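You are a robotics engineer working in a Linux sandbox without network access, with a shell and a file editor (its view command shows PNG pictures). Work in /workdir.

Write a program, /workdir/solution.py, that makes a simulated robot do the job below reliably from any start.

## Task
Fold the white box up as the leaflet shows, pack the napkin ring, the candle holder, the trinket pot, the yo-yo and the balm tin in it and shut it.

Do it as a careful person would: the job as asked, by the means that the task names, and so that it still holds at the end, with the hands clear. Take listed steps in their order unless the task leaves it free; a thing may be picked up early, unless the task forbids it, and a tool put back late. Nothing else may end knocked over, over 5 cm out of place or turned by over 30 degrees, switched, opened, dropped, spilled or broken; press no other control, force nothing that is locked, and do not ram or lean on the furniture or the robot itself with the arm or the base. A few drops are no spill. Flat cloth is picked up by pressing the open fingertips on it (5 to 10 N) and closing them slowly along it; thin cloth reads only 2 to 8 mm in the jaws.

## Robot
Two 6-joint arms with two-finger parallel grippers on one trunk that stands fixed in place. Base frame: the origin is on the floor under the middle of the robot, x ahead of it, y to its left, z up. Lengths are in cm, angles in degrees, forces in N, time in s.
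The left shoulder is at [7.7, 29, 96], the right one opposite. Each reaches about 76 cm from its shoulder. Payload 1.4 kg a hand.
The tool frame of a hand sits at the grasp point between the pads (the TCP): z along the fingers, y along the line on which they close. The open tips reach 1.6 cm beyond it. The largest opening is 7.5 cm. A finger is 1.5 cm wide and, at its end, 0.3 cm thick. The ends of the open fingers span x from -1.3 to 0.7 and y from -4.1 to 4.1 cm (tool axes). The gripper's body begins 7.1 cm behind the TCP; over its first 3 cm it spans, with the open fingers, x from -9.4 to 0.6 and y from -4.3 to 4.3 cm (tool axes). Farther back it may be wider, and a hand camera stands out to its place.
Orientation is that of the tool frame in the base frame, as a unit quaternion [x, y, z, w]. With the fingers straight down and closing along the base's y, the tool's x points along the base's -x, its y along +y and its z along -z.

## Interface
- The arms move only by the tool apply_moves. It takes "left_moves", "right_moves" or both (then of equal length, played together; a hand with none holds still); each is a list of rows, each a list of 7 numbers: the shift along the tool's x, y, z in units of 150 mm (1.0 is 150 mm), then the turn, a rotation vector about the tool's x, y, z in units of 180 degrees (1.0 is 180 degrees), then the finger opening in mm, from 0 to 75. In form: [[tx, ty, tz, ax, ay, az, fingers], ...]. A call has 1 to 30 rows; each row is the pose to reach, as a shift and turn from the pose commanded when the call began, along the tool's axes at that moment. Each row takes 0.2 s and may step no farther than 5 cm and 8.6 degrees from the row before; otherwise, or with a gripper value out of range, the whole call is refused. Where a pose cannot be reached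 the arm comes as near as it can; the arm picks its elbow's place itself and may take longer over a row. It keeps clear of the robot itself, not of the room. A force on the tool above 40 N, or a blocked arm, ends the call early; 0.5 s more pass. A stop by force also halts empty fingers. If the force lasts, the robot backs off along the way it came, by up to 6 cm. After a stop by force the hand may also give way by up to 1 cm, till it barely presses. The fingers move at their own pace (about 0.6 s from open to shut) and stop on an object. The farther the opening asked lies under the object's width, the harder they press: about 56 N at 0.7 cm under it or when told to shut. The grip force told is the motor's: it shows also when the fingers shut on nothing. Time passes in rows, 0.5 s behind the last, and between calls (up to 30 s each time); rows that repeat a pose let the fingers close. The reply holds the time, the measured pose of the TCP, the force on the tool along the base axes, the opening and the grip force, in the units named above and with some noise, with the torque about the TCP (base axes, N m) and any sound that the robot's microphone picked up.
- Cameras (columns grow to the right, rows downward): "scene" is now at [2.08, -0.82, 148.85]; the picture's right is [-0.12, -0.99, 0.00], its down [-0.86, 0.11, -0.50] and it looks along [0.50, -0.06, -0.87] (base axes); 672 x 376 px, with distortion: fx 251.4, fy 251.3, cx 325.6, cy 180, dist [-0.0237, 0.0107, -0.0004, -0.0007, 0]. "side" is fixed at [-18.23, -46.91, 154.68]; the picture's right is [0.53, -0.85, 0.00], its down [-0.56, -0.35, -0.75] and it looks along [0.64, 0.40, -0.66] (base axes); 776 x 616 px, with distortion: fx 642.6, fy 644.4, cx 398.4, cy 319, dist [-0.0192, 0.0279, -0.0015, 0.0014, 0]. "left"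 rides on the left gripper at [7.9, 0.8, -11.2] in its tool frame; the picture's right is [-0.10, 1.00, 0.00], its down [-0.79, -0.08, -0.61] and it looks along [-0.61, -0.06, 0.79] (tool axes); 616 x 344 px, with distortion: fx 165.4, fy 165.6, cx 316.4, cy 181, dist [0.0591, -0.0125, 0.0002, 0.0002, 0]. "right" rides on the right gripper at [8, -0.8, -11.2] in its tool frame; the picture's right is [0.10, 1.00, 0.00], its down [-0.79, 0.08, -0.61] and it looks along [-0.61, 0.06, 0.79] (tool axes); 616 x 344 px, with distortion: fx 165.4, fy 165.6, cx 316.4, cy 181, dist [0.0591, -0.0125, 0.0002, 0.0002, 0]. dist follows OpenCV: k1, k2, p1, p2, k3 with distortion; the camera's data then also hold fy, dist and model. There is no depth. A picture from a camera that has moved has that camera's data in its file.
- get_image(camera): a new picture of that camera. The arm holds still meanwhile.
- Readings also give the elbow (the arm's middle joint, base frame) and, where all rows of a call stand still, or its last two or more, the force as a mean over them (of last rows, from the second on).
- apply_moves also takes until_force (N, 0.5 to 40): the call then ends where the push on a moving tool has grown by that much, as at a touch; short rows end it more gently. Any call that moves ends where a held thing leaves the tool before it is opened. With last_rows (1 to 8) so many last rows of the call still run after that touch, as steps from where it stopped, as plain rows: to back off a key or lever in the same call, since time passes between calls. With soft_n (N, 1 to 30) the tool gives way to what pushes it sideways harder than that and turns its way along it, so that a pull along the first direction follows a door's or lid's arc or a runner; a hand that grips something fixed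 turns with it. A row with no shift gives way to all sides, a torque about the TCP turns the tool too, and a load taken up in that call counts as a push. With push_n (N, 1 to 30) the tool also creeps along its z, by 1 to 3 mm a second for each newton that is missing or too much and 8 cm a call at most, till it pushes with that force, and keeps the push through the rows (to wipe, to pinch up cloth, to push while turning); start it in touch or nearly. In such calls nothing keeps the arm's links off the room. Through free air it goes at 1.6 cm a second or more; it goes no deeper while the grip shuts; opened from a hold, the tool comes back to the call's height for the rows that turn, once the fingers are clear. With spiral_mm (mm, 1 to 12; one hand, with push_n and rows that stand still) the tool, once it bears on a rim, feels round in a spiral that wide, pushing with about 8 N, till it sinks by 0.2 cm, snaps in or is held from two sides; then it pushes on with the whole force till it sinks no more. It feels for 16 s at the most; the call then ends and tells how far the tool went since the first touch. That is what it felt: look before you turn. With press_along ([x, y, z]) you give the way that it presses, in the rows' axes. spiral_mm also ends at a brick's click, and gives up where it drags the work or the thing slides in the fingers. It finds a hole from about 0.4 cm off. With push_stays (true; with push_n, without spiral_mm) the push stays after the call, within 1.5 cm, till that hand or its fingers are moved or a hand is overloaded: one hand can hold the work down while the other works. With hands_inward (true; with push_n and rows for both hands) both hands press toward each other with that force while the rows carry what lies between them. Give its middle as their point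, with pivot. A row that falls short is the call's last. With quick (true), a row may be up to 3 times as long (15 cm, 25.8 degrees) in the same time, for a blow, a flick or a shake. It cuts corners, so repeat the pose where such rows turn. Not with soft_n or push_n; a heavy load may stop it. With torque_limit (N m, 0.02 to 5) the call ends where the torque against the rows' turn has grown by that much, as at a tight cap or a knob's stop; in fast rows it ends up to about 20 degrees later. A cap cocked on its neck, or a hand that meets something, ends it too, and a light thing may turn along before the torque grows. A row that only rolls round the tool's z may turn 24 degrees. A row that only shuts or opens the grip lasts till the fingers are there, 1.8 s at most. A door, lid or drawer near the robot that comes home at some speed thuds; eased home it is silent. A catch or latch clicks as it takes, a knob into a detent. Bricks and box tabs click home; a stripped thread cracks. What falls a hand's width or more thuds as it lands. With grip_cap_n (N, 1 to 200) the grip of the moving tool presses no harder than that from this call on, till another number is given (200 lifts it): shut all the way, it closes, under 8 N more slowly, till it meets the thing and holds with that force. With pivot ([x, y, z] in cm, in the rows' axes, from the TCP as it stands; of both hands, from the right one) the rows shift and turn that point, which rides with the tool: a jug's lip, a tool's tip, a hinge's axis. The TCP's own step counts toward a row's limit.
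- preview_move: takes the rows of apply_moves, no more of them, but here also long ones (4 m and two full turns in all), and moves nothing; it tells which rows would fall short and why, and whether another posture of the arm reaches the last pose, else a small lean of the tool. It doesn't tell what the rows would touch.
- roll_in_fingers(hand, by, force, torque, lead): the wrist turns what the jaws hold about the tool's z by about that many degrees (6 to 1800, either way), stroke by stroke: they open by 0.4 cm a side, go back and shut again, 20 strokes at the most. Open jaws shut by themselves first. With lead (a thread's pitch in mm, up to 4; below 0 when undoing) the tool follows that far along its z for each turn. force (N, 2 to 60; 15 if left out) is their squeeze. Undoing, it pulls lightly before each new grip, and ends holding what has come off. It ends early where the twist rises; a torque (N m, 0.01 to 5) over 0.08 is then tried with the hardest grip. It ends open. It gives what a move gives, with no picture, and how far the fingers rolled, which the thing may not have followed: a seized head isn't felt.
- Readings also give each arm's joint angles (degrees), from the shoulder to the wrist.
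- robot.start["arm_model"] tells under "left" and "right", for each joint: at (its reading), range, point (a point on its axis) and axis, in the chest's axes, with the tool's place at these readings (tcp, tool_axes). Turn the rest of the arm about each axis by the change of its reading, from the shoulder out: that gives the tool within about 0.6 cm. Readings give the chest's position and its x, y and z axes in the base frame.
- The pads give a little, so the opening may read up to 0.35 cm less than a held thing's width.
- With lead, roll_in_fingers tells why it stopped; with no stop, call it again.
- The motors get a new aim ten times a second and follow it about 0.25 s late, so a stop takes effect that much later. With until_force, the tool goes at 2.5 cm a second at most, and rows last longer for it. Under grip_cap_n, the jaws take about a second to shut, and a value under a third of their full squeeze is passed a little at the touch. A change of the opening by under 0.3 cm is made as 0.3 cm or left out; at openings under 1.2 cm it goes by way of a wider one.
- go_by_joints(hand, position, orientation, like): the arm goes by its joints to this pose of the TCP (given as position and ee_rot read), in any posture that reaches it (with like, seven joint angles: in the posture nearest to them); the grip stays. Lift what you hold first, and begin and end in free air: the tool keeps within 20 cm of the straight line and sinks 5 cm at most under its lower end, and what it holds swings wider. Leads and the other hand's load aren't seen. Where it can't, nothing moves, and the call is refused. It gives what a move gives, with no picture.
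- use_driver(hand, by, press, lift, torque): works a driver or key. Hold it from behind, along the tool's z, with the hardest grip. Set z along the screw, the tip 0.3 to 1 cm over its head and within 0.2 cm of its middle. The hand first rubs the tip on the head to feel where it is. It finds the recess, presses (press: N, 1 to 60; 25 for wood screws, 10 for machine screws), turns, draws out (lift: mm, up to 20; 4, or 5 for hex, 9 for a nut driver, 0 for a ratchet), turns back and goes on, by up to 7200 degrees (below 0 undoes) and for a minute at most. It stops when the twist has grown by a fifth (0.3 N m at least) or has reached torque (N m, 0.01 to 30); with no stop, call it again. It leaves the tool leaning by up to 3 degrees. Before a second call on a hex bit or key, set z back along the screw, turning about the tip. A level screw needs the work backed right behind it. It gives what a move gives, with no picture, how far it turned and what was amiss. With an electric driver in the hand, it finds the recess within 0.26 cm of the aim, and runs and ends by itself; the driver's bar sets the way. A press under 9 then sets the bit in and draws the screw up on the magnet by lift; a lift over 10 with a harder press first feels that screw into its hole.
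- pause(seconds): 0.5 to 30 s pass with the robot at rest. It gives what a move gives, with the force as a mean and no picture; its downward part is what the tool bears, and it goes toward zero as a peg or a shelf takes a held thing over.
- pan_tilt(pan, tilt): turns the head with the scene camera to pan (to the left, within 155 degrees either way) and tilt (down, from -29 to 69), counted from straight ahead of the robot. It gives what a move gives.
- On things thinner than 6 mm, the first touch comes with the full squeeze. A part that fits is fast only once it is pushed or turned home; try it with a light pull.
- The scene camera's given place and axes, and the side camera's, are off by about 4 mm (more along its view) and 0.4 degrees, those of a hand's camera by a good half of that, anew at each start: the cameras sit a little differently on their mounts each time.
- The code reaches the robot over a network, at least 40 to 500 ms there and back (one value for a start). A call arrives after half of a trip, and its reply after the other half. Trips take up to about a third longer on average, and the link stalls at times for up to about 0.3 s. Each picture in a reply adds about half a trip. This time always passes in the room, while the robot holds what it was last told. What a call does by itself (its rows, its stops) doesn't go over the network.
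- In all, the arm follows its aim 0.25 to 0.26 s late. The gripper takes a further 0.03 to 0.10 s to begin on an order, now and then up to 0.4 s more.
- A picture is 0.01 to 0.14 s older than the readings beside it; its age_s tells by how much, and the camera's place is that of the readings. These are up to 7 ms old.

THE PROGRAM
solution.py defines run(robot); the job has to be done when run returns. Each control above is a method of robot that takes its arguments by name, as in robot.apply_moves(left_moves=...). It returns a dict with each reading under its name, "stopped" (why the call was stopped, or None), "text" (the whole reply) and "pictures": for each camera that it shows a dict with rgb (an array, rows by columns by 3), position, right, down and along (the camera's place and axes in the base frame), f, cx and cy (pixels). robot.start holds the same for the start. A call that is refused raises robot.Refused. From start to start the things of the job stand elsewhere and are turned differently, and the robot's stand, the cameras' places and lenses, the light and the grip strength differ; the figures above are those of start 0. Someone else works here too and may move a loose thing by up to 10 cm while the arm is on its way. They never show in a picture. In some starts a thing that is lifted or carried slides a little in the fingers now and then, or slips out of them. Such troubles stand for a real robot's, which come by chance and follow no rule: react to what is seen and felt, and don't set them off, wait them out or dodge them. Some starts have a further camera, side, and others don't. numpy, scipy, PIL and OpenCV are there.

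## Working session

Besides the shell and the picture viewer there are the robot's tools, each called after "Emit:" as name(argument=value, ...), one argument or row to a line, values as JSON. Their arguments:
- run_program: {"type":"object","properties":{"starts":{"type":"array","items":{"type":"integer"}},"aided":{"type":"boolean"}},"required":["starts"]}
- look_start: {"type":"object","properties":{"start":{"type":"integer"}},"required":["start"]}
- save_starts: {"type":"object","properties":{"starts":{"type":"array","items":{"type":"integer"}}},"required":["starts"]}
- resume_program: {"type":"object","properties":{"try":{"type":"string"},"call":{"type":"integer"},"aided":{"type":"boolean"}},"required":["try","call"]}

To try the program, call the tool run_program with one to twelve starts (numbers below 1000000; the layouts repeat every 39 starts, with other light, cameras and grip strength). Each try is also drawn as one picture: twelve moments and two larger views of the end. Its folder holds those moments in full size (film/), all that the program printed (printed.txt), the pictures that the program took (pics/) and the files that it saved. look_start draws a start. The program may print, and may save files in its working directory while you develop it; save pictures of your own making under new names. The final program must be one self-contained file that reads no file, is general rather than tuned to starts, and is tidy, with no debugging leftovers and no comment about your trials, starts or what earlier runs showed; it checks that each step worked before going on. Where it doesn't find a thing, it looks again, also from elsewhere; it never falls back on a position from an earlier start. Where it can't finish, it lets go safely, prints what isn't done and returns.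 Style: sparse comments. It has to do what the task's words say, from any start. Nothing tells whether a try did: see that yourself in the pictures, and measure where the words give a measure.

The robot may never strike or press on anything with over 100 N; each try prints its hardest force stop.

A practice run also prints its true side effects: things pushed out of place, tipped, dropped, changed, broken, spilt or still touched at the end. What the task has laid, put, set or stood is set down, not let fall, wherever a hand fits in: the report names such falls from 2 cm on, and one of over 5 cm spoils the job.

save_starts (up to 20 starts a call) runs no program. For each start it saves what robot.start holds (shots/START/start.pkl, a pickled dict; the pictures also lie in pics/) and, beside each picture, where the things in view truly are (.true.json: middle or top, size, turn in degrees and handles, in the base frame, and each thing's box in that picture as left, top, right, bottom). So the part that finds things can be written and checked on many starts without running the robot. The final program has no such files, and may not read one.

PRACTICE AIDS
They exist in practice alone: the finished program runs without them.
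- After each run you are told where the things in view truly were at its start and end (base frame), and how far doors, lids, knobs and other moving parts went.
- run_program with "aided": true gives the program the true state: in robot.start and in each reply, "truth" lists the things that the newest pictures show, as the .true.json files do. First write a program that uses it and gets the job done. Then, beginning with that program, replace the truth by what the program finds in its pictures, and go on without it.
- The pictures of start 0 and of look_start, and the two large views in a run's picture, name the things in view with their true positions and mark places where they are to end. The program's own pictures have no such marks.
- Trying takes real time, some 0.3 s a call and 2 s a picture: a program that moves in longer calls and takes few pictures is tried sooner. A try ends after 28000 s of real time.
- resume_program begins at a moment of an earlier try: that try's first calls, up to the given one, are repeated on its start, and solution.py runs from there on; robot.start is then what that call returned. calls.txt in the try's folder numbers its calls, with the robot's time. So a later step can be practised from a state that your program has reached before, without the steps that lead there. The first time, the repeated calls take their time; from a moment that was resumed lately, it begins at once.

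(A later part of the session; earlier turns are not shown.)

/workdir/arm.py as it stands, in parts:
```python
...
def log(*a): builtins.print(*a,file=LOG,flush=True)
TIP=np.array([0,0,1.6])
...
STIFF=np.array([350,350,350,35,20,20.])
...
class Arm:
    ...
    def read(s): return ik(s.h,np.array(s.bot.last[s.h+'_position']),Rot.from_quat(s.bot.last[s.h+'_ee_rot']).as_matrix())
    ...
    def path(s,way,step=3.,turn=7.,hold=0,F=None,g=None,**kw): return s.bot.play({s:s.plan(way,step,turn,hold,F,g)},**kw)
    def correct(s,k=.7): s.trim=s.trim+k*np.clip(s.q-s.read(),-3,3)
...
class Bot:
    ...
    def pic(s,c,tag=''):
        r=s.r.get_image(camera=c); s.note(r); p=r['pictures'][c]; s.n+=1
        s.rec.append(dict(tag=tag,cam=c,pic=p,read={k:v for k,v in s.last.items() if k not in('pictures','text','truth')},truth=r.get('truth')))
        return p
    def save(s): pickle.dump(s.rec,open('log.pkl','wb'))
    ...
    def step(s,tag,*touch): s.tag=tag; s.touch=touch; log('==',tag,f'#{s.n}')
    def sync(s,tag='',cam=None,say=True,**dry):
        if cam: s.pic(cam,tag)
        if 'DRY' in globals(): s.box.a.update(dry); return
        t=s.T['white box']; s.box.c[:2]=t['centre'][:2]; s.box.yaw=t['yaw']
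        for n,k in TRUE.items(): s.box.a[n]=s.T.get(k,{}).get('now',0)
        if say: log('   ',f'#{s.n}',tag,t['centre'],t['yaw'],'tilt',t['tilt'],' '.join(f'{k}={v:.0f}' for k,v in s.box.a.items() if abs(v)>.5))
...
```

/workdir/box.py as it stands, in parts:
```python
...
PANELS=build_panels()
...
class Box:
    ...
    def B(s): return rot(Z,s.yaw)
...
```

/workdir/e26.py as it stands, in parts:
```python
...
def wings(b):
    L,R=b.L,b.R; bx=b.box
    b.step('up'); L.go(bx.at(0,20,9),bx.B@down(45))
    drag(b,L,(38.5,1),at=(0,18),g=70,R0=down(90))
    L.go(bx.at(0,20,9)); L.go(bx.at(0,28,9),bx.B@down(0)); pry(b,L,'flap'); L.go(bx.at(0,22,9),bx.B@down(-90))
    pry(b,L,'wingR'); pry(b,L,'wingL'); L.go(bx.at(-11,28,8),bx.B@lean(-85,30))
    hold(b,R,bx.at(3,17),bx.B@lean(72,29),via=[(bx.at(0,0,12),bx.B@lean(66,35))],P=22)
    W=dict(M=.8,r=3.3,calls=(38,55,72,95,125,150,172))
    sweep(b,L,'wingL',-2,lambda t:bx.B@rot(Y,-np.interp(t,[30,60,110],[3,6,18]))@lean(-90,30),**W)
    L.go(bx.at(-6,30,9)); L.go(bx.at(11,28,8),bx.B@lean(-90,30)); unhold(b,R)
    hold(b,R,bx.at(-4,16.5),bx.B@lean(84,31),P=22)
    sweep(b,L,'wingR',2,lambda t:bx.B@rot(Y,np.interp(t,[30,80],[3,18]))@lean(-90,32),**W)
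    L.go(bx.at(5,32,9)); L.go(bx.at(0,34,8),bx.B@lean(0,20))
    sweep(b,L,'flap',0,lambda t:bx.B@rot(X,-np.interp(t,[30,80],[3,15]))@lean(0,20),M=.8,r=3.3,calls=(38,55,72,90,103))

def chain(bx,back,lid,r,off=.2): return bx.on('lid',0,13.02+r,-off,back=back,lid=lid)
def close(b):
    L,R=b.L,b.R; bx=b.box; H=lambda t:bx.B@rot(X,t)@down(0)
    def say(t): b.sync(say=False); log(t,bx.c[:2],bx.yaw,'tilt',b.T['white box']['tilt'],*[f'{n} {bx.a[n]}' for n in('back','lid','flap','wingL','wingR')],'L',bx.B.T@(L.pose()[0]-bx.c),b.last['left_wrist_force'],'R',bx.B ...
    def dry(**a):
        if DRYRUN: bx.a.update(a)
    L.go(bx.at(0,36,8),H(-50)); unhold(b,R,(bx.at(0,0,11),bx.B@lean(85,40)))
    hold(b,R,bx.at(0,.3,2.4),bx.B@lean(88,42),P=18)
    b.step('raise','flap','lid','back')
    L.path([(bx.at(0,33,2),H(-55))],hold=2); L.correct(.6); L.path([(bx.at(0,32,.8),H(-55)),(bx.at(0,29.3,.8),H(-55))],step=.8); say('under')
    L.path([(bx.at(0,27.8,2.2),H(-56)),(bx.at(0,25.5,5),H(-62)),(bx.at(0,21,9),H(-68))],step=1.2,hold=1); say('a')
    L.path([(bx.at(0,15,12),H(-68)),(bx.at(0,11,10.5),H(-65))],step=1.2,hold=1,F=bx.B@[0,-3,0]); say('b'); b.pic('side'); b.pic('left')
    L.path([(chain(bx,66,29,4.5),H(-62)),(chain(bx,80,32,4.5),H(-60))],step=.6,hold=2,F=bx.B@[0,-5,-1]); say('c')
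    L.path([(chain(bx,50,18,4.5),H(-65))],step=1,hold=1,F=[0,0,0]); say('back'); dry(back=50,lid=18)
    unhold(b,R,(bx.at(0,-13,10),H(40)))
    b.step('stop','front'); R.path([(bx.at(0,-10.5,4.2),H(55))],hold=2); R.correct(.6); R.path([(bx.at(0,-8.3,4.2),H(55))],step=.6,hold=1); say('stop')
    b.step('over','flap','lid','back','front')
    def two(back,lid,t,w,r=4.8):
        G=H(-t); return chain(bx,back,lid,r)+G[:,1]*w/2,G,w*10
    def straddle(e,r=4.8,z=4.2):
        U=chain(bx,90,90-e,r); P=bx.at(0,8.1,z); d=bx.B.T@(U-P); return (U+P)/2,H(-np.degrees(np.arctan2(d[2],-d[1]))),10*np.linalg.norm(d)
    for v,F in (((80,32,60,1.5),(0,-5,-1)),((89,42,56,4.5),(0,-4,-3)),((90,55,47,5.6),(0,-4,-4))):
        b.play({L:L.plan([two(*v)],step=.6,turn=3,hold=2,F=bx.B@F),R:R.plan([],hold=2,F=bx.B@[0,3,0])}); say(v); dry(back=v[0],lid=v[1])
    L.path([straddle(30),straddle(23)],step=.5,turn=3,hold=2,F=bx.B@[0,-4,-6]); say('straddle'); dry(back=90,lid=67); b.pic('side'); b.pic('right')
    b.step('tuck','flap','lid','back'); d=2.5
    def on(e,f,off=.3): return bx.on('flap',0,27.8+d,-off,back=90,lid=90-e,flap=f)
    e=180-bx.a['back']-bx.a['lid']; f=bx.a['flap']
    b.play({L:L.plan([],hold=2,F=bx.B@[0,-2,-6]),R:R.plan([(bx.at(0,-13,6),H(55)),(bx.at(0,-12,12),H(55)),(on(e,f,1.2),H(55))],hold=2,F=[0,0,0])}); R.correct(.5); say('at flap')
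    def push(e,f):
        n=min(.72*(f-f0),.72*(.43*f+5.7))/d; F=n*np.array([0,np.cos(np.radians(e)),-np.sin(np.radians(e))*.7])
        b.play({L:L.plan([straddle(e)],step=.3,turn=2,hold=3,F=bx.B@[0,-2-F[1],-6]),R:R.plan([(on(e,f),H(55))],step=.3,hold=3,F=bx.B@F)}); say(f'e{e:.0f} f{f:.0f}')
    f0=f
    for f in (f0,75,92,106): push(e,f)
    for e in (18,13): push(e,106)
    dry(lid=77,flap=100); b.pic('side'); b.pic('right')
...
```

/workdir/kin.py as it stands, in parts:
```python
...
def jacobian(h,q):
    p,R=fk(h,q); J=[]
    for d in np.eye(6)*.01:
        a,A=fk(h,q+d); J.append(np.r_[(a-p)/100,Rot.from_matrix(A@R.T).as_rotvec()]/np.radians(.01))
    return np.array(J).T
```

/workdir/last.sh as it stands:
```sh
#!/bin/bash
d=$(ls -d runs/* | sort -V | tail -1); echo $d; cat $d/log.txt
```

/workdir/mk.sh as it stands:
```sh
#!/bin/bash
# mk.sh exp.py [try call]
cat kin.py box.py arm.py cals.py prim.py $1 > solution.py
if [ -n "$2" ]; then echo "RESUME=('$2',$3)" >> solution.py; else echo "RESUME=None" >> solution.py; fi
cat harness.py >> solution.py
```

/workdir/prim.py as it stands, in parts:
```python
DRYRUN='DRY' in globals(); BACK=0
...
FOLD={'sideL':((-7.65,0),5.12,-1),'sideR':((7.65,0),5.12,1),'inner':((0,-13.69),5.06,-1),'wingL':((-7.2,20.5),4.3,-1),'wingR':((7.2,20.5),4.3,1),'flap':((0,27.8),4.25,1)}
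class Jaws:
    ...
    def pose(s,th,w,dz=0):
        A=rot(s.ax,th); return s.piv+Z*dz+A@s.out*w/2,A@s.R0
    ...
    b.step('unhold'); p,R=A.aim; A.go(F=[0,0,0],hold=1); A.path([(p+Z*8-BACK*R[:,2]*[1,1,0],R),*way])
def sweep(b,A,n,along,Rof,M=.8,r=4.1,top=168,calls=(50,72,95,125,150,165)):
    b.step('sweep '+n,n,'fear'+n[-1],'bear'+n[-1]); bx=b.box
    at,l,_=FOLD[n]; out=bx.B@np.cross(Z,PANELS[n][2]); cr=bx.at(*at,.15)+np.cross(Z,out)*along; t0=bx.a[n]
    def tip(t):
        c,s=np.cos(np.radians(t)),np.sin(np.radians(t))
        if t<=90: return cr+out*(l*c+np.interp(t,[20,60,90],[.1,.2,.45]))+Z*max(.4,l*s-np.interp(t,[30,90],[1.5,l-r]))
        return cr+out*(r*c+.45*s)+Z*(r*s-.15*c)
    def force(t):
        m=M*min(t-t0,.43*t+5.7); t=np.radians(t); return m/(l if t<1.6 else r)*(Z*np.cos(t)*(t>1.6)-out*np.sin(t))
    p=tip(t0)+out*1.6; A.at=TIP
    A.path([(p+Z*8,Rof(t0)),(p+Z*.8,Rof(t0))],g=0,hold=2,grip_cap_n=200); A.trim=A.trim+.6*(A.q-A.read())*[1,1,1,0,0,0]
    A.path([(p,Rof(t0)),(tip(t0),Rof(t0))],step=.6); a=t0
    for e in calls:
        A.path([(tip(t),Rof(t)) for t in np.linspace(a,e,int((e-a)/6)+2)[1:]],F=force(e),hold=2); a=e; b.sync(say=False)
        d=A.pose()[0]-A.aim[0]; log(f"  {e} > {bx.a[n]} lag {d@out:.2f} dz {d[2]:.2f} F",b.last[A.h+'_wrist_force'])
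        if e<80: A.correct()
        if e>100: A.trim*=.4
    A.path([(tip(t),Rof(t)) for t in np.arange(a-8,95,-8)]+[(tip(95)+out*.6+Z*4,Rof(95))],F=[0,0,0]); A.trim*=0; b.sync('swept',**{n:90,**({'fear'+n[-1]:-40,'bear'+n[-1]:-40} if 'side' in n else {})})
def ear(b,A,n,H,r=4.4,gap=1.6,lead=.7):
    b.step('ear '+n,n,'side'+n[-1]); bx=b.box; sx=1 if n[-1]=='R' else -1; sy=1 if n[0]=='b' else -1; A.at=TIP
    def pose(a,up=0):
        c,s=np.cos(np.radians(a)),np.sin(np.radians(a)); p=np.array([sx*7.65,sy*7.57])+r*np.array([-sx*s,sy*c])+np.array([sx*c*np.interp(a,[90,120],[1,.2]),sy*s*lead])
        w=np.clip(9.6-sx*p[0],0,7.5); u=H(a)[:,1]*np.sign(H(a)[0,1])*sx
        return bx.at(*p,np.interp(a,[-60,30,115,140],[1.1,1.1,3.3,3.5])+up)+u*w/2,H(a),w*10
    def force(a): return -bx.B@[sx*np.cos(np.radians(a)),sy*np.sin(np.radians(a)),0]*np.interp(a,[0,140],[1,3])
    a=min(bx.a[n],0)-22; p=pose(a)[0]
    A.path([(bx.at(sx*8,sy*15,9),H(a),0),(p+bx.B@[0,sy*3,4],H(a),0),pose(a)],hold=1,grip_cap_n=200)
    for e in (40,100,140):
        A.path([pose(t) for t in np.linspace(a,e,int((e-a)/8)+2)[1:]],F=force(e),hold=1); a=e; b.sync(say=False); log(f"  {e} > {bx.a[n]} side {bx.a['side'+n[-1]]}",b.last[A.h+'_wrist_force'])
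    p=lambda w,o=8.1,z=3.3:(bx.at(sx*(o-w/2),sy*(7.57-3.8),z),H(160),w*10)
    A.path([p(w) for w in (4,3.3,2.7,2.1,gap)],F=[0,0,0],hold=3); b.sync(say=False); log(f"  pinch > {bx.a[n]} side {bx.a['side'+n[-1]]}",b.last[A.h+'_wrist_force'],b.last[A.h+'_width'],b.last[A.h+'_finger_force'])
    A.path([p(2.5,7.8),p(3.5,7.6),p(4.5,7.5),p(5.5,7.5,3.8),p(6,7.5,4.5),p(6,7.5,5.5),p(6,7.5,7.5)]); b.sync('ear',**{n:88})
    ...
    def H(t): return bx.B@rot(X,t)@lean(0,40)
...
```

Emit:
resume_program(
  try="041_start28",
  call=234,
  aided=true,
)

```text
start 28: the program ran to its end; ended at 726 s after 125 calls; force stops 1, the hardest at 40 N; side effects: none; picture: runs/044_start28/film.png
truly, at the start (base frame, cm): white box middle [40.3, 21.9, 74.1], turned 8.0 degrees; napkin ring middle [40.8, -13.0, 75.0], turned -77.0 degrees; white box inside top [40.3, 22.1, 74.3], turned 8.0 degrees; candle holder middle [39.6, -25.4, 75.0], turned 97.0 degrees; trinket pot middle [32.2, -9.9, 75.1], turned 38.0 degrees; yo-yo middle [55.7, -17.6, 75.1], turned -125.0 degrees; balm tin middle [47.3, -5.2, 74.9], turned -77.0 degrees; white box left front ear middle [31.6, 10.2, 74.1], turned to -0.0 degrees (shut 90.0, open 0.0); white box left side middle [30.2, 20.6, 74.1], turned to -0.0 degrees (shut 90.0, open 0.0); white box front wall middle [41.7, 11.6, 74.1], turned to -0.0 degrees (shut 90.0, open 0.0); white box wall top middle [42.1, 8.7, 74.1], turned to -0.0 degrees (shut 90.0, open 0.0); white box inner wall middle [42.5, 5.9, 74.1], turned to -0.0 degrees (shut 90.0, open 0.0); white box left back ear middle [28.8, 30.9, 74.1], turned to 0.0 degrees (shut 90.0, open 0.0); white box back wall middle [38.9, 32.3, 74.1], turned to -0.0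 degrees (shut 90.0, open 0.0); white box right front ear middle [51.8, 12.9, 74.1], turned to -0.0 degrees (shut 90.0, open 0.0); white box right side middle [50.4, 23.3, 74.1], turned to -0.0 degrees (shut 90.0, open 0.0)
truly, at the end (base frame, cm): white box middle [38.4, 1.1, 74.1], turned 0.0 degrees; napkin ring middle [34.4, -2.6, 75.3], turned -19.0 degrees; white box inside top [38.4, 1.3, 74.3], turned 0.0 degrees; candle holder middle [42.5, -2.2, 75.3], turned 178.0 degrees; trinket pot middle [38.4, 1.7, 75.4], turned 91.0 degrees; yo-yo middle [34.6, 5.8, 75.4], turned -48.0 degrees; balm tin middle [42.5, 5.9, 75.2], turned -17.0 degrees; white box left back ear middle [33.5, 8.8, 76.8], turned to 87.2 degrees (shut 90.0, open 0.0); white box back wall middle [38.4, 11.6, 74.1], turned to 0.0 degrees (shut 90.0, open 0.0); white box lid middle [38.4, 21.5, 74.1], turned to -0.0 degrees (shut 90.0, open 0.0); white box right back ear middle [43.2, 8.8, 76.7], turned to 88.2 degrees (shut 90.0, open 0.0); white box left lid wing middle [30.1, 21.9, 75.8], turned to 56.3 degrees (shut 90.0, open 0.0); white box right lid wing middle [46.2, 21.8, 76.0], turned to 71.1 degrees (shut 90.0, open 0.0); white box left side middle [30.6, 1.1, 76.7], turned to 88.8 degrees (shut 90.0, open 0.0); white box lid flap middle [38.4, 29.9, 76.0], turned to 63.2 degrees (shut 90.0, open 0.0); white box right side middle [46.0, 1.1, 76.7], turned to 89.5 degrees (shut 90.0, open 0.0)
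truly, parts that move: white box left front ear turns from 90 (shut) to 0 (open) degrees: -0 at the start, -0 to 89.6 on the way, 89.6 at the end; white box left side turns from 90 (shut) to 0 (open) degrees: -0 at the start, -0 to 88.9 on the way, 88.8 at the end; white box front wall turns from 90 (shut) to 0 (open) degrees: -0 at the start, -0 to 89.5 on the way, 89.5 at the end; white box wall top turns from 90 (shut) to 0 (open) degrees: -0 at the start, -0 to 80.9 on the way, 80.5 at the end; white box inner wall turns from 90 (shut) to 0 (open) degrees: -0 at the start, -0 to 98.6 on the way, 98.6 at the end; white box left back ear turns from 90 (shut) to 0 (open) degrees: 0 at the start, 0 to 87.5 on the way, 87.2 at the end; white box back wall turns from 90 (shut) to 0 (open) degrees: -0 at the start, -0.2 to 0.1 on the way, 0 at the end; white box right front ear turns from 90 (shut) to 0 (open) degrees: -0 at the start, -0 to 89.6 on the way, 89.6 at the end
CRASH
```

```bash
cd /workdir; ./last.sh | sed -E 's/front=[0-9]+ rim=[0-9]+ inner=[0-9]+//; s/(side|fear|bear)[LR]=[0-9]+ ?//g' | cut -c1-230
```

```text
runs/044_start28
== up #0
== drag #1
    #7 dragged [38.5, 1.3, 74.1] 0.0 tilt 0  
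== pry flap #9
  shut roll -3 > 0.5 d -0.01 zi -0.04 w 4.51 N 14.1 F [4.0, 1.0, 16.2]
    #18 pried 30 [38.4, 0.9, 74.1] 0.0 tilt 0  flap=6 
  shut roll -3 > 5.9 d 0.02 zi -0.09 w 4.44 N 13.8 F [4.2, 2.2, 20.4]
    #28 pried 44 [38.4, 0.8, 74.1] 0.0 tilt 0  flap=20 
== pry wingR #29
  shut roll -3 > 0.4 d 0.21 zi -0.13 w 4.49 N 13.0 F [1.9, -0.2, 17.3]
    #39 pried 44 [38.4, 0.8, 74.1] 0.0 tilt 0  flap=20 wingR=11
  shut roll -3 > 10.6 d 0.18 zi -0.13 w 4.4 N 10.3 F [4.2, -0.8, 17.0]
    #49 pried 44 [38.4, 0.8, 74.1] 0.0 tilt 0  flap=20 wingR=26
== pry wingL #49
  shut roll -2 > 0.3 d -0.48 zi -0.02 w 4.09 N 10.7 F [0.1, -4.4, 18.0]
    #59 pried 44 [38.3, 0.9, 74.1] 0.0 tilt 0  flap=20 wingL=19 wingR=26
== hold #60
 604.2 holds right aim [ 3.  17.   0.3] err [-1.36 -0.2  -0.15] dq [ 0.89 -2.92  6.23 -3.26 -0.22 -0.2 ] F [-1.7, -2.5, 21.6] w 0.0 36.1
== sweep wingL #63
  38 > 30.7 lag 0.57 dz -0.02 F [-3.3, -2.7, -3.8]
  55 > 46.9 lag 0.59 dz -0.08 F [-4.3, -0.3, -5.1]
  72 > 64.0 lag 0.51 dz -0.06 F [-2.5, 2.0, 2.9]
  95 > 117.8 lag -2.12 dz 0.78 F [-0.8, 0.1, -1.8]
  125 > 56.5 lag -3.30 dz 1.23 F [-0.6, -0.4, 2.2]
  150 > 56.5 lag -1.46 dz 0.15 F [-1.0, -0.7, 1.7]
  172 > 56.5 lag 0.37 dz -0.42 F [-3.7, 2.4, 17.4]
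    #73 swept [38.3, 0.9, 74.2] 0.0 tilt 0  flap=20 wingL=56 wingR=26
== unhold #75
== hold #77
 636.5 holds right aim [-4.  16.5  0.3] err [-1.27 -0.24 -0.13] dq [ 0.86 -1.61  3.59 -1.97 -0.42 -0.24] F [-1.2, -3.5, 24.7] w 0.0 36.0
== sweep wingR #80
  38 > 33.2 lag 0.41 dz -0.02 F [1.1, -0.5, 1.1]
  55 > 47.0 lag 0.53 dz -0.23 F [-2.3, -1.5, 2.2]
  72 > 67.1 lag 0.20 dz -0.07 F [2.7, -0.3, 3.0]
  95 > 114.0 lag -1.19 dz -0.13 F [9.0, -0.1, -0.9]
  125 > 71.3 lag -3.11 dz -0.07 F [5.8, -0.4, -2.5]
  150 > 71.2 lag -2.45 dz -0.78 F [3.5, 0.0, -2.5]
  172 > 71.2 lag -1.48 dz -0.48 F [3.4, 2.9, 13.9]
    #90 swept [38.3, 0.9, 74.2] 0.0 tilt 0  flap=20 wingL=56 wingR=71
== sweep flap #92
  38 > 31.3 lag 0.63 dz -0.04 F [0.7, 2.0, -3.5]
  55 > 50.3 lag 0.48 dz -0.00 F [2.7, 5.5, -0.4]
  72 > 85.6 lag -0.95 dz 0.28 F [2.2, 1.8, -1.9]
  90 > 99.2 lag -0.56 dz -0.11 F [3.5, 4.7, -1.0]
  103 > 120.9 lag -1.17 dz -0.04 F [3.5, 2.8, -0.8]
    #100 swept [38.3, 1.0, 74.2] 0.0 tilt 0  flap=61 wingL=56 wingR=71
== unhold #101
== hold #103
 687.0 holds right aim [0.  0.3 2.7] err [-0.84 -0.17 -0.24] dq [ 0.36 -0.6   1.91 -1.07 -0.32 -0.34] F [-0.6, -2.3, 18.3] w 0.0 36.1
== raise #106
under [38.3  1. ] 0.0 tilt 0 back 0.1 lid -0.1 flap 61.0 wingL 56.4 wingR 71.1 L [-0.27 29.28  0.68] [3.0, 3.0, -3.2] R [-0.82  0.18  2.47] [-0.8, -1.8, 16.5]
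a [38.3  1. ] 0.0 tilt 0 back 0.1 lid -0.0 flap 63.2 wingL 56.4 wingR 71.1 L [-0.31 21.12  8.86] [3.3, 2.5, -2.6] R [-0.81  0.2   2.46] [-1.3, -1.6, 15.6]
b [38.3  1. ] 0.0 tilt 0 back 0.1 lid -0.0 flap 63.2 wingL 56.4 wingR 71.1 L [-0.27 10.81 10.59] [4.3, 2.5, -2.0] R [-0.79  0.22  2.47] [-1.3, -2.4, 14.8]
c [38.3  1. ] 0.0 tilt 0 back 0.1 lid -0.0 flap 63.2 wingL 56.4 wingR 71.1 L [-0.39  7.05  9.49] [-1.3, 0.5, -1.1] R [-0.78  0.24  2.47] [-0.8, -2.1, 13.7]
back [38.4  1. ] 0.0 tilt 0 back 0.1 lid -0.0 flap 63.2 wingL 56.4 wingR 71.1 L [-0.15 13.04  7.98] [1.9, 0.4, 1.0] R [-0.87  0.25  2.47] [-1.2, -1.1, 14.4]
== unhold #114
== stop #116
stop [38.4  1. ] 0.0 tilt 0 back 0.0 lid -0.0 flap 63.2 wingL 56.4 wingR 71.1 L [-0.19 13.04  7.97] [0.8, -1.3, -0.3] R [-0.33 -8.27  4.36] [0.4, -0.9, 0.7]
== over #118
(80, 32, 60, 1.5) [38.4  1.1] 0.0 tilt 0 back 0.0 lid -0.0 flap 63.2 wingL 56.4 wingR 71.1 L [-0.42  7.2   9.14] [4.4, 1.1, -2.8] R [-0.2  -8.23  4.4 ] [-3.1, -1.2, 1.2]
(89, 42, 56, 4.5) [38.4  1.1] 0.0 tilt 0 back 0.0 lid -0.0 flap 63.2 wingL 56.4 wingR 71.1 L [-0.15  6.17  6.97] [0.2, 0.6, 2.0] R [-0.19 -8.22  4.4 ] [-2.3, -0.4, 0.6]
(90, 55, 47, 5.6) [38.4  1.1] 0.0 tilt 0 back 0.0 lid -0.0 flap 63.2 wingL 56.4 wingR 71.1 L [-0.22  5.92  5.82] [2.4, -0.1, -2.2] R [-0.19 -8.21  4.4 ] [-1.7, -0.6, 1.1]
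straddle [38.4  1.1] 0.0 tilt 0 back 0.0 lid -0.0 flap 63.2 wingL 56.4 wingR 71.1 L [-0.18  5.82  5.46] [-1.3, 1.3, -0.4] R [-0.19 -8.21  4.4 ] [-1.9, -0.8, 1.3]
== tuck #124
  !! {'right hand out of reach, approached as far as the arm can': 'row 16 (row 16: the arm would meet the other arm; short by 0.8 cm and 0.0 degrees)'} stopped in row 17 (right hand): the force on the tool passed its limit at 40 
Traceback (most recent call last):
  File "solution.py", line 344, in run
    try: _run(t)
         ~~~~^^^
  File "solution.py", line 323, in run
    close(b); b.pic('side'); b.save()
    ~~~~~^^^
  File "solution.py", line 306, in close
    b.play({L:L.plan([],hold=2,F=bx.B@[0,-2,-6]),R:R.plan([(bx.at(0,-13,6),H(55)),(bx.at(0,-12,12),H(55)),(on(e,f,1.2),H(55))],hold=2,F=[0,0,0])}); R.correct(.5); say('at flap')
    ~~~~~~^^^^^^^^^^^^^^^^^^^^^^^^^^^^^^^^^^^^^^^^^^^^^^^^^^^^^^^^^^^^^^^^^^^^^^^^^^^^^^^^^^^^^^^^^^^^^^^^^^^^^^^^^^^^^^^^^^^^^^^^^^^^^^^^^^^^^^^^
  File "solution.py", line 138, in play
    if any('out of reach' in k for k in odd): s.save(); raise RuntimeError('short')
                                                        ^^^^^^^^^^^^^^^^^^^^^^^^^^^
RuntimeError: short
```

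```bash
cd /workdir; cat >> arm.py <<'EOF'
def give(A,d):
    J=jacobian(A.h,A.q).T@np.r_[d,np.cross(A.aim[1]@A.at/100,d)]; return 100*np.sum(J*J/STIFF)
EOF
python3 - <<'EOF'
s=open('prim.py').read()
i=s.index('def sweep'); j=s.index('def ear(')
s=s[:i]+'''def sweep(b,A,n,along,Rof,M=.7,r=4.1,end=165,most=30):
    b.step('sweep '+n,n,'fear'+n[-1],'bear'+n[-1]); bx=b.box
    at,l,_=FOLD[n]; out=bx.B@np.cross(Z,PANELS[n][2]); cr=bx.at(*at,.15)+np.cross(Z,out)*along; t0=bx.a[n]
    def tip(t):
        c,s=np.cos(np.radians(t)),np.sin(np.radians(t))
        if t<=90: return cr+out*(l*c+.45)+Z*max(.45,l*s-np.interp(t,[30,90],[1.5,l-r]))
        return cr+out*(r*c+.45*s)+Z*(r*s-.45*c)
    def reached():
        p=A.pose()[0]-cr-.02*A.F; x,z=p@out,p[2]
        return np.degrees(max(np.arccos(np.clip((x-.45)/l,-1,1)),(np.arctan2(z,x)+1)%(2*np.pi)-1+np.arcsin(.45/max(1,np.hypot(x,z)))))
    def load(t):
        c,s=np.cos(np.radians(t)),np.sin(np.radians(t)); lever=np.interp(t,[75,95],[l*(s+.15*c),r])
        return M*min(t-t0,.43*t+5.7)/lever,(-out if t<90 else Z*c-out*s),lever
    p=tip(t0)+out*1.4; A.at=TIP
    A.path([(p+Z*8,Rof(t0)),(p+Z*.8,Rof(t0))],g=0,hold=2,grip_cap_n=200); A.trim=A.trim+.6*(A.q-A.read())*[1,1,1,0,0,0]
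    A.path([(p,Rof(t0)),(tip(t0),Rof(t0))],step=.6); t=a=t0; extra=0
    for k in range(30):
        a=min(max(a,t+13),end); f,d,lever=load(a)
        A.path([(tip(a),Rof(a))],step=.35,turn=3,F=(f+extra)*d,hold=1); t=a if DRYRUN else reached(); b.sync(say=False)
        e=A.pose()[0]-A.aim[0]; log(f"  {a:.0f} est {t:.0f} > {bx.a[n]} f {f:.1f}+{extra:.1f} lag {e@out:.2f} dz {e[2]:.2f} k {1/give(A,d):.1f} F",b.last[A.h+'_wrist_force'],bx.c[:2],bx.yaw)
        if t>end-3 or f+extra>=most: break
        extra=min(extra+.6*np.radians(a-t)*lever/give(A,d),most-f)
    A.path([(tip(v),Rof(v)) for v in np.arange(a-8,min(95,end*.55),-8)]+[(tip(min(95,end*.55))+out*.6+Z*4,Rof(min(95,end*.55)))],F=[0,0,0]); A.trim*=0; b.sync('swept',**{n:.57*(end-10),**({'fear'+n[-1]:-40,'bear'+n[-1]:-40} if 'side' in n else {})})
'''+s[j:]
open('prim.py','w').write(s)
s=open('e26.py').read()
s=s.replace("W=dict(M=.8,r=3.3,calls=(38,55,72,95,125,150,172))","W=dict(M=.6,r=3.2,end=174)").replace("M=.8,r=3.3,calls=(38,55,72,90,103)","M=.6,r=3.2,end=100").replace("(38.5,1)","(38.5,-1.5)")
i=s.index("    L.path([(bx.at(0,33,2)"); j=s.index("    L.path([(chain(bx,66,29")
s=s[:i]+'''    L.path([(bx.at(0,33,2),H(-55))],hold=2); L.correct(.6); L.path([(bx.at(0,32,.7),H(-55)),(bx.at(0,29,.7),H(-55))],step=.8); say('under')
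    for y,z,t in ((28,.8,55),(27,1.2,55),(26,2.2,56),(24.5,4.5,60),(23,7,64),(21,9,68)):
        L.path([(bx.at(0,y,z),H(-t))],step=.5,hold=1); say((y,z))
        if y in(28,26): b.pic('side'); b.pic('left')
    if bx.a['back']+bx.a['lid']<20 and not DRYRUN: b.save(); return
    L.path([(bx.at(0,15,12),H(-68)),(bx.at(0,11,10.5),H(-65))],step=1.2,hold=1,F=bx.B@[0,-3,0]); say('b'); b.pic('side'); b.pic('left')
'''+s[j:]
s=s.replace("    e=180-bx.a['back']","    if bx.a['back']+bx.a['lid']<140: b.save(); return\n    e=180-bx.a['back']")
open('e26.py','w').write(s)
EOF
./mk.sh e26.py; FROM=041_start28:90 python3 dry.py 28 'hold,sweep'; grep est /tmp/dry/log.txt | head -14 | cut -c1-70
```

```text
hold           box 1.4(rcam/sideL)
sweep wingL    hands 2.7(Lbody)
sweep wingR    lim 7(l4)
sweep flap     
dry ok, t= 739
  35 est 35 > 22 f 2.6+0.0 lag -0.94 dz 0.31 k 3.8 F [0.7, 0.1, -0.7] 
  48 est 48 > 22 f 4.3+0.0 lag -1.39 dz 0.42 k 3.8 F [0.7, 0.1, -0.7] 
  61 est 61 > 22 f 4.7+0.0 lag -1.47 dz 0.48 k 3.9 F [0.7, 0.1, -0.7] 
  74 est 74 > 22 f 5.2+0.0 lag -1.65 dz 0.54 k 3.9 F [0.7, 0.1, -0.7] 
  87 est 87 > 22 f 7.1+0.0 lag -2.08 dz 0.79 k 4.0 F [0.7, 0.1, -0.7] 
  100 est 100 > 22 f 9.1+0.0 lag -2.35 dz 0.97 k 4.9 F [0.7, 0.1, -0.7
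  113 est 113 > 22 f 10.2+0.0 lag -2.01 dz 0.69 k 7.1 F [0.7, 0.1, -0.
  126 est 126 > 22 f 11.2+0.0 lag -1.99 dz 0.67 k 11.7 F [0.7, 0.1, -0
  139 est 139 > 22 f 12.3+0.0 lag -1.44 dz 0.37 k 22.5 F [0.7, 0.1, -0
  152 est 152 > 22 f 13.3+0.0 lag -0.75 dz -0.00 k 38.2 F [0.7, 0.1, -
  165 est 165 > 22 f 14.4+0.0 lag 0.10 dz -0.40 k 29.2 F [0.7, 0.1, -0
  174 est 174 > 22 f 15.1+0.0 lag 0.75 dz -0.67 k 18.3 F [0.7, 0.1, -0
  35 est 35 > 22 f 2.6+0.0 lag -0.54 dz 0.36 k 4.1 F [0.7, 0.1, -0.7] 
  48 est 48 > 22 f 4.3+0.0 lag -1.05 dz 0.07 k 4.2 F [0.7, 0.1, -0.7] 
```

Emit:
resume_program(
  try="041_start28",
  call=234,
  aided=true,
)

```text
start 28: the program ran to its end; ended at 767 s after 154 calls; force stops 0; side effects: none; picture: runs/045_start28/film.png
truly, at the start (base frame, cm): white box middle [40.3, 21.9, 74.1], turned 8.0 degrees; napkin ring middle [40.8, -13.0, 75.0], turned -77.0 degrees; white box inside top [40.3, 22.1, 74.3], turned 8.0 degrees; candle holder middle [39.6, -25.4, 75.0], turned 97.0 degrees; trinket pot middle [32.2, -9.9, 75.1], turned 38.0 degrees; yo-yo middle [55.7, -17.6, 75.1], turned -125.0 degrees; balm tin middle [47.3, -5.2, 74.9], turned -77.0 degrees; white box left front ear middle [31.6, 10.2, 74.1], turned to -0.0 degrees (shut 90.0, open 0.0); white box left side middle [30.2, 20.6, 74.1], turned to -0.0 degrees (shut 90.0, open 0.0); white box front wall middle [41.7, 11.6, 74.1], turned to -0.0 degrees (shut 90.0, open 0.0); white box wall top middle [42.1, 8.7, 74.1], turned to -0.0 degrees (shut 90.0, open 0.0); white box inner wall middle [42.5, 5.9, 74.1], turned to -0.0 degrees (shut 90.0, open 0.0); white box left back ear middle [28.8, 30.9, 74.1], turned to 0.0 degrees (shut 90.0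, open 0.0); white box back wall middle [38.9, 32.3, 74.1], turned to -0.0 degrees (shut 90.0, open 0.0); white box right front ear middle [51.8, 12.9, 74.1], turned to -0.0 degrees (shut 90.0, open 0.0); white box right side middle [50.4, 23.3, 74.1], turned to -0.0 degrees (shut 90.0, open 0.0)
truly, at the end (base frame, cm): white box middle [37.6, -7.2, 74.1], turned -3.0 degrees; napkin ring middle [33.3, -10.9, 75.3], turned -21.0 degrees; white box inside top [37.6, -7.0, 74.3], turned -3.0 degrees; candle holder middle [41.5, -10.7, 75.3], turned 175.0 degrees; trinket pot middle [37.7, -6.4, 75.4], turned 87.0 degrees; yo-yo middle [34.0, -2.9, 75.4], turned -52.0 degrees; balm tin middle [41.9, -3.0, 75.2], turned -20.0 degrees; white box lid middle [38.0, 3.1, 85.2], turned to 50.4 degrees (shut 90.0, open 0.0); white box lid flap middle [38.0, 1.9, 94.6], turned to -0.8 degrees (shut 90.0, open 0.0); white box left lid wing middle [28.9, 3.4, 85.6], turned to 3.6 degrees (shut 90.0, open 0.0); white box right lid wing middle [47.2, 2.8, 85.6], turned to -3.7 degrees (shut 90.0, open 0.0); white box wall top middle [37.2, -14.8, 79.3], turned to 80.1 degrees (shut 90.0, open 0.0); white box back wall middle [38.0, 2.4, 76.0], turned to 47.4 degrees (shut 90.0, open 0.0); white box front wall middle [37.2, -15.1, 76.7], turned to 89.5 degrees (shut 90.0, open 0.0); white box inner wall middle [37.2, -14.4, 76.8], turned to 99.0 degrees (shut 90.0, open 0.0); white box left back ear middle [33.1, 0.7, 76.7], turned to 88.2 degrees (shut 90.0, open 0.0)
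truly, parts that move: white box left front ear turns from 90 (shut) to 0 (open) degrees: -0 at the start, -0 to -0 on the way, -0 at the end; white box left side turns from 90 (shut) to 0 (open) degrees: -0 at the start, -0 to 89 on the way, 89 at the end; white box front wall turns from 90 (shut) to 0 (open) degrees: -0 at the start, -0 to 90.5 on the way, 89.5 at the end; white box wall top turns from 90 (shut) to 0 (open) degrees: -0 at the start, -0 to 80.9 on the way, 80.1 at the end; white box inner wall turns from 90 (shut) to 0 (open) degrees: -0 at the start, -0 to 99 on the way, 99 at the end; white box left back ear turns from 90 (shut) to 0 (open) degrees: 0 at the start, 0 to 101.1 on the way, 88.2 at the end; white box back wall turns from 90 (shut) to 0 (open) degrees: -0 at the start, -0.2 to 91 on the way, 47.4 at the end; white box right front ear turns from 90 (shut) to 0 (open) degrees: -0 at the start, -0 to 89.6 on the way, 89.6 at the end
```

```bash
cd /workdir; ./last.sh | sed -E 's/front=[0-9]+ rim=[0-9]+ inner=[0-9]+//; s/(side|fear|bear)[LR]=[0-9]+ ?//g' | grep -v "shut roll" | cut -c1-200
```

```text
runs/045_start28
== up #0
== drag #1
    #8 dragged [38.6, -1.5, 74.1] 0.0 tilt 0  flap=1 wingR=1
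== pry flap #10
    #20 pried 44 [38.6, -1.6, 74.1] 0.0 tilt 0  flap=19 wingR=1
== pry wingR #21
    #31 pried 44 [38.8, -1.7, 74.1] 0.0 tilt 0  flap=19 wingR=20
== pry wingL #31
    #41 pried 44 [38.8, -1.6, 74.1] 0.0 tilt 0  flap=19 wingL=20 wingR=20
== hold #42
 572.5 holds right aim [ 3.  17.   0.3] err [-1.29 -0.1  -0.18] dq [ 0.86 -1.85  4.09 -1.94 -0.3  -0.24] F [-1.5, -2.1, 23.2] w 0.0 36.4
== sweep wingL #45
  32 est 22 > 24.3 f 2.7+0.0 lag 0.29 dz 0.05 k 3.7 F [-2.9, 0.6, -2.4] [38.8 -1.6] 0.0
  35 est 25 > 27.4 f 3.2+1.1 lag 0.31 dz 0.05 k 3.8 F [-0.2, 0.3, -1.7] [38.8 -1.6] 0.0
  38 est 28 > 29.8 f 3.5+2.4 lag 0.30 dz 0.04 k 3.8 F [0.7, -2.1, -0.8] [38.8 -1.6] 0.0
  41 est 32 > 33.2 f 3.9+3.6 lag 0.25 dz 0.07 k 3.8 F [-0.4, -1.1, -2.5] [38.8 -1.6] 0.0
  45 est 37 > 37.0 f 4.3+4.8 lag 0.21 dz 0.09 k 3.8 F [-1.9, 0.7, -2.3] [38.8 -1.6] 0.0
  50 est 41 > 41.2 f 4.4+6.0 lag 0.24 dz 0.04 k 3.8 F [-5.9, 0.3, -3.7] [38.8 -1.6] 0.0
  54 est 45 > 45.2 f 4.5+7.2 lag 0.27 dz 0.01 k 3.8 F [-6.7, 0.9, -0.8] [38.8 -1.6] 0.0
  58 est 51 > 49.1 f 4.6+8.6 lag 0.19 dz 0.03 k 3.8 F [-6.8, 1.0, -2.6] [38.7 -1.5] 0.0
  64 est 56 > 53.8 f 4.8+9.7 lag 0.24 dz -0.01 k 3.9 F [-3.0, 1.5, 0.8] [38.7 -1.5] 0.0
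  69 est 64 > 62.9 f 5.0+11.1 lag -0.02 dz 0.15 k 3.9 F [-3.9, 2.0, 5.1] [38.7 -1.5] 0.0
  77 est 95 > 94.3 f 5.6+11.9 lag -1.58 dz 0.49 k 3.9 F [-0.6, -0.3, -3.2] [38.7 -1.5] -1.0
  108 est 156 > 60.2 f 9.8+8.8 lag -3.28 dz 1.25 k 6.0 F [-0.3, 0.1, 2.8] [38.7 -1.5] -1.0
  169 est 173 > 58.9 f 14.7+-0.8 lag 0.32 dz -0.53 k 23.7 F [-1.2, -1.5, 2.3] [38.7 -1.5] -1.0
    #61 swept [38.7, -1.5, 74.2] -1.0 tilt 0  flap=19 wingL=59 wingR=20
== unhold #63
== hold #65
 609.7 holds right aim [-3.71 16.57  0.3 ] err [-1.21 -0.32 -0.1 ] dq [ 0.75 -1.59  3.45 -1.77 -0.42 -0.18] F [-3.0, -4.2, 24.9] w 0.0 35.6
== sweep wingR #68
  33 est 29 > 23.6 f 2.7+0.0 lag 0.09 dz -0.30 k 4.1 F [7.9, 0.2, -2.0] [38.7 -1.5] -1.0
  42 est 37 > 30.3 f 4.0+0.5 lag 0.17 dz -0.18 k 4.2 F [-4.1, -0.4, -0.2] [38.7 -1.5] -1.0
  50 est 41 > 35.5 f 4.4+1.3 lag 0.36 dz -0.28 k 4.2 F [-3.9, -1.0, 0.3] [38.7 -1.5] -1.0
  54 est 44 > 38.5 f 4.5+2.7 lag 0.43 dz -0.33 k 4.3 F [-3.5, 0.2, -0.2] [38.7 -1.5] -1.0
  57 est 45 > 39.5 f 4.6+4.5 lag 0.51 dz -0.41 k 4.3 F [-0.6, -0.9, 1.6] [38.7 -1.5] -1.0
  58 est 45 > 39.8 f 4.6+6.6 lag 0.53 dz -0.47 k 4.3 F [-0.4, -1.4, 1.7] [38.7 -1.5] -1.0
  58 est 43 > 37.9 f 4.6+8.9 lag 0.60 dz -0.59 k 4.3 F [2.4, -0.5, 1.3] [38.7 -1.5] -1.0
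  58 est 43 > 37.9 f 4.6+11.7 lag 0.53 dz -0.58 k 4.3 F [6.6, 0.6, 1.6] [38.7 -1.5] -1.0
  58 est 44 > 39.0 f 4.6+14.4 lag 0.42 dz -0.55 k 4.3 F [5.4, 1.4, 2.6] [38.7 -1.5] -1.0
  58 est 46 > 40.2 f 4.6+16.8 lag 0.26 dz -0.52 k 4.3 F [14.0, 1.8, 4.8] [38.7 -1.5] -1.0
  59 est 46 > 42.2 f 4.6+18.9 lag 0.30 dz -0.49 k 4.3 F [6.1, 1.7, 5.5] [38.7 -1.5] -1.0
  59 est 47 > 42.7 f 4.6+21.3 lag 0.21 dz -0.47 k 4.3 F [7.5, 1.4, 6.9] [38.7 -1.5] -1.0
  60 est 51 > 43.5 f 4.7+23.5 lag 0.01 dz -0.56 k 4.3 F [14.0, 2.6, 7.2] [38.7 -1.5] 0.0
  64 est 54 > 47.5 f 4.8+25.2 lag 0.01 dz -0.55 k 4.4 F [17.1, 1.9, 8.8] [38.7 -1.5] 0.0
    #85 swept [38.8, -1.4, 74.2] 0.0 tilt 0  flap=19 wingL=59 wingR=33
== sweep flap #87
  32 est 23 > 22.5 f 2.8+0.0 lag 0.28 dz -0.06 k 4.8 F [0.2, 3.0, -2.2] [38.8 -1.4] 0.0
  36 est 26 > 26.8 f 3.2+1.4 lag 0.26 dz 0.04 k 4.8 F [2.3, 2.2, -2.8] [38.8 -1.4] 0.0
  39 est 29 > 29.8 f 3.8+2.8 lag 0.29 dz -0.05 k 4.9 F [-0.2, 3.9, -2.6] [38.8 -1.4] 0.0
  42 est 33 > 33.3 f 4.1+4.4 lag 0.25 dz -0.02 k 4.9 F [-0.7, 6.0, -1.0] [38.8 -1.4] 0.0
  46 est 38 > 38.3 f 4.4+6.0 lag 0.20 dz 0.03 k 4.9 F [1.0, 5.2, 0.4] [38.8 -1.4] 0.0
  51 est 44 > 44.0 f 4.5+7.4 lag 0.14 dz 0.10 k 4.9 F [-0.1, 7.6, 0.4] [38.8 -1.4] 0.0
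  57 est 50 > 49.9 f 4.6+8.8 lag 0.15 dz 0.09 k 4.9 F [-2.8, 8.0, 2.8] [38.8 -1.4] 0.0
  63 est 67 > 68.1 f 4.8+10.2 lag -0.59 dz 0.22 k 5.0 F [-1.6, 5.0, 6.4] [38.8 -1.4] 0.0
  80 est 102 > 105.2 f 6.0+9.2 lag -1.74 dz 0.45 k 5.1 F [-1.0, 2.3, -2.2] [38.8 -1.4] 0.0
    #99 swept [38.8, -1.4, 74.2] 0.0 tilt 0  flap=53 wingL=59 wingR=33
== unhold #100
== hold #102
 665.4 holds right aim [0.  0.3 2.7] err [-0.93 -0.14 -0.26] dq [ 0.27 -0.54  1.94 -1.03 -0.63 -0.27] F [-3.0, -4.7, 16.4] w 0.0 35.7
== raise #105
under [38.8 -1.4] 0.0 tilt 0 back 0.1 lid -0.1 flap 52.7 wingL 58.8 wingR 33.1 L [-0.15 29.08  0.49] [1.2, 2.3, -1.8] R [-0.88  0.19  2.43] [-1.8, -2.4, 17.5]
(28, 0.8) [38.8 -1.4] 0.0 tilt 0 back 0.1 lid 0.5 flap 52.9 wingL 58.8 wingR 33.1 L [-0.05 28.22  0.43] [3.5, 4.1, -3.4] R [-0.88  0.22  2.46] [-1.5, -3.4, 17.1]
(27, 1.2) [38.8 -1.4] 0.0 tilt 0 back 0.1 lid 0.8 flap 53.3 wingL 58.8 wingR 33.1 L [-0.15 27.91  0.26] [1.8, 10.1, -3.2] R [-0.86  0.22  2.47] [-1.0, -2.2, 15.9]
(26, 2.2) [38.8 -1.5] -1.0 tilt 0 back 0.1 lid 1.5 flap 55.3 wingL 58.8 wingR 33.1 L [-0.44 27.79  0.52] [2.4, 15.0, -1.4] R [-0.84  0.26  2.46] [-0.9, -3.2, 17.9]
(24.5, 4.5) [38.9 -1.9] -2.0 tilt 0 back 0.1 lid 9.4 flap 52.8 wingL 58.8 wingR 33.1 L [-0.3  25.45  3.91] [0.0, 3.7, 1.1] R [-0.85  0.38  2.41] [-1.2, -5.3, 19.4]
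(23, 7) [39.  -1.9] -2.0 tilt 0 back 0.1 lid 20.3 flap 51.9 wingL 58.8 wingR 33.1 L [-0.22 23.22  6.8 ] [3.1, 3.9, -1.2] R [-0.91  0.41  2.42] [-1.2, -4.9, 18.4]
(21, 9) [39.  -1.9] -2.0 tilt 0 back 0.1 lid 23.0 flap 51.7 wingL 58.6 wingR 33.1 L [-0.26 21.24  8.48] [4.2, 3.7, -3.9] R [-0.92  0.48  2.41] [-1.5, -4.5, 18.0]
b [39.  -1.9] -2.0 tilt 0 back 65.0 lid 19.1 flap 51.7 wingL 58.6 wingR 33.1 L [-0.14 10.93 10.4 ] [2.4, 2.4, -1.7] R [-0.89  0.52  2.42] [-1.9, -4.1, 17.3]
c [39.  -1.9] -2.0 tilt 0 back 89.2 lid 16.6 flap 51.7 wingL 58.6 wingR 33.1 L [-0.34  7.11  9.31] [0.2, 1.2, -2.6] R [-0.86  0.53  2.43] [-1.2, -1.9, 15.9]
back [39.  -1.9] -2.0 tilt 0 back 54.6 lid 10.1 flap 51.7 wingL 58.6 wingR 33.1 L [ 0.03 13.07  7.86] [-4.6, -0.5, 2.5] R [-0.84  0.56  2.43] [-1.6, -2.9, 16.8]
== unhold #122
== stop #124
stop [39.  -1.9] -2.0 tilt 0 back 54.5 lid 10.1 flap 51.7 wingL 58.6 wingR 32.9 L [-0.02 13.08  7.88] [-2.6, -0.7, 1.6] R [-0.28 -8.18  4.43] [4.1, -2.8, -2.0]
== over #126
(80, 32, 60, 1.5) [38.9 -1.7] -2.0 tilt 0 back 90.5 lid 15.9 flap 51.7 wingL 58.6 wingR 32.9 L [-0.28  7.22  8.91] [3.0, 1.6, -2.0] R [-0.06 -8.22  4.53] [0.5, -2.0, -1.8]
(89, 42, 56, 4.5) [39. -2.] -2.0 tilt 0 back 90.7 lid 31.3 flap 51.7 wingL 58.6 wingR 32.9 L [-0.3   6.21  8.  ] [-0.2, 8.5, 11.0] R [-0.15 -8.08  4.4 ] [1.9, -2.1, -1.3]
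(90, 55, 47, 5.6) [39. -2.] -2.0 tilt 0 back 90.8 lid 42.9 flap 51.7 wingL 58.2 wingR 32.9 L [-0.32  5.41  7.92] [-2.3, 12.9, 18.4] R [-0.13 -8.13  4.4 ] [1.3, -4.8, -0.5]
straddle [39.  -2.1] -2.0 tilt 0 back 91.0 lid 50.1 flap 51.6 wingL 42.6 wingR 32.9 L [-0.33  4.97  7.34] [3.7, 9.7, 24.1] R [-0.15 -8.05  4.37] [1.6, -5.0, -0.4]
== tuck #132
at flap [38.9 -2.2] -1.0 tilt 0 back 90.9 lid 51.1 flap 51.6 wingL 40.3 wingR 32.9 L [-0.16  5.04  7.32] [3.2, 6.0, 21.9] R [-0.19 -6.02 15.53] [0.7, -0.6, -2.3]
e39 f52 [38.9 -2.3] -1.0 tilt 0 back 90.9 lid 51.3 flap 51.6 wingL 39.9 wingR 32.9 L [-0.2   5.51  7.92] [0.6, 6.9, 21.0] R [ 0.09 -5.96 14.59] [-4.5, 0.9, 1.5]
e39 f75 [38.8 -2.7] -2.0 tilt 0 back 90.9 lid 51.6 flap 70.4 wingL 39.3 wingR 32.9 L [-0.28  5.52  8.  ] [-0.1, 7.9, 17.2] R [-0.15 -5.3  13.42] [-3.5, -2.8, 2.7]
e39 f92 [38.7 -2.9] -2.0 tilt 0 back 90.9 lid 52.2 flap 94.1 wingL 38.2 wingR 32.9 L [-0.29  5.33  8.05] [2.4, 9.5, 15.8] R [-0.21 -4.98 12.81] [1.6, -4.1, 1.8]
e39 f106 [38.5 -3.3] -3.0 tilt 0 back 90.9 lid 48.0 flap 114.0 wingL 44.9 wingR 32.9 L [-0.28  5.43  8.09] [2.4, 9.9, 17.1] R [-0.13 -4.34 12.03] [-3.6, -4.4, 1.7]
e18 f106 [38.  -5.2] -3.0 tilt 0 back 90.8 lid 51.3 flap 84.4 wingL 40.2 wingR 32.9 L [-0.11  5.13  7.44] [-1.8, 4.7, 11.9] R [ 0.01 -4.05  7.67] [0.4, -1.5, 1.7]
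e13 f106 [37.6 -7.2] -3.0 tilt 0 back 90.8 lid 55.3 flap 89.1 wingL 33.4 wingR 32.9 L [-0.14  4.9   7.21] [-2.3, 7.5, 13.6] R [-0.17 -4.12  6.41] [-0.1, -1.5, 1.0]
let go [37.6 -7.2] -3.0 tilt 0 back 90.5 lid 56.2 flap 60.2 wingL 32.3 wingR 32.9 L [-0.09  5.28  7.02] [2.3, -1.2, 18.9] R [-0.01 -8.4   7.23] [0.0, 0.7, -1.5]
down [37.6 -7.2] -3.0 tilt 0 back 90.8 lid 72.3 flap 60.1 wingL 10.1 wingR 11.1 L [-0.46  4.72  5.52] [0.3, 3.3, 28.4] R [  0.06 -11.2   10.96] [0.1, 0.6, -2.9]
== press #144
pressed [37.6 -7.2] -3.0 tilt 0 back 90.4 lid 88.5 flap -12.7 wingL -14.9 wingR 11.1 L [-0.43  4.67  5.5 ] [1.4, 1.4, 29.0] R [-0.4  -5.6   5.39] [-0.4, -3.4, 16.6]
L off [37.6 -7.2] -3.0 tilt 0 back 90.1 lid 89.8 flap -30.5 wingL -16.8 wingR -16.6 L [-0.06 15.98 13.43] [5.6, -2.1, 0.5] R [-0.4  -5.56  5.29] [-3.2, -1.8, 15.7]
R off [37.6 -7.2] -3.0 tilt 0 back 47.4 lid 50.4 flap -0.8 wingL 3.6 wingR -3.7 L [-0.29 15.99 13.53] [3.4, -1.7, -1.2] R [  0.15 -15.41  13.84] [1.6, 0.3, -4.2]
3s [37.6 -7.2] -3.0 tilt 0 back 47.4 lid 50.4 flap -0.8 wingL 3.6 wingR -3.7 L [-0.3  16.   13.54] [3.2, -1.3, -0.7] R [  0.05 -15.41  13.96] [2.1, -0.7, -1.1]
13s [37.6 -7.2] -3.0 tilt 0 back 47.4 lid 50.4 flap -0.8 wingL 3.6 wingR -3.7 L [-0.31 16.   13.57] [2.1, -1.5, -0.8] R [  0.06 -15.39  14.  ] [2.0, 0.2, -0.1]
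```

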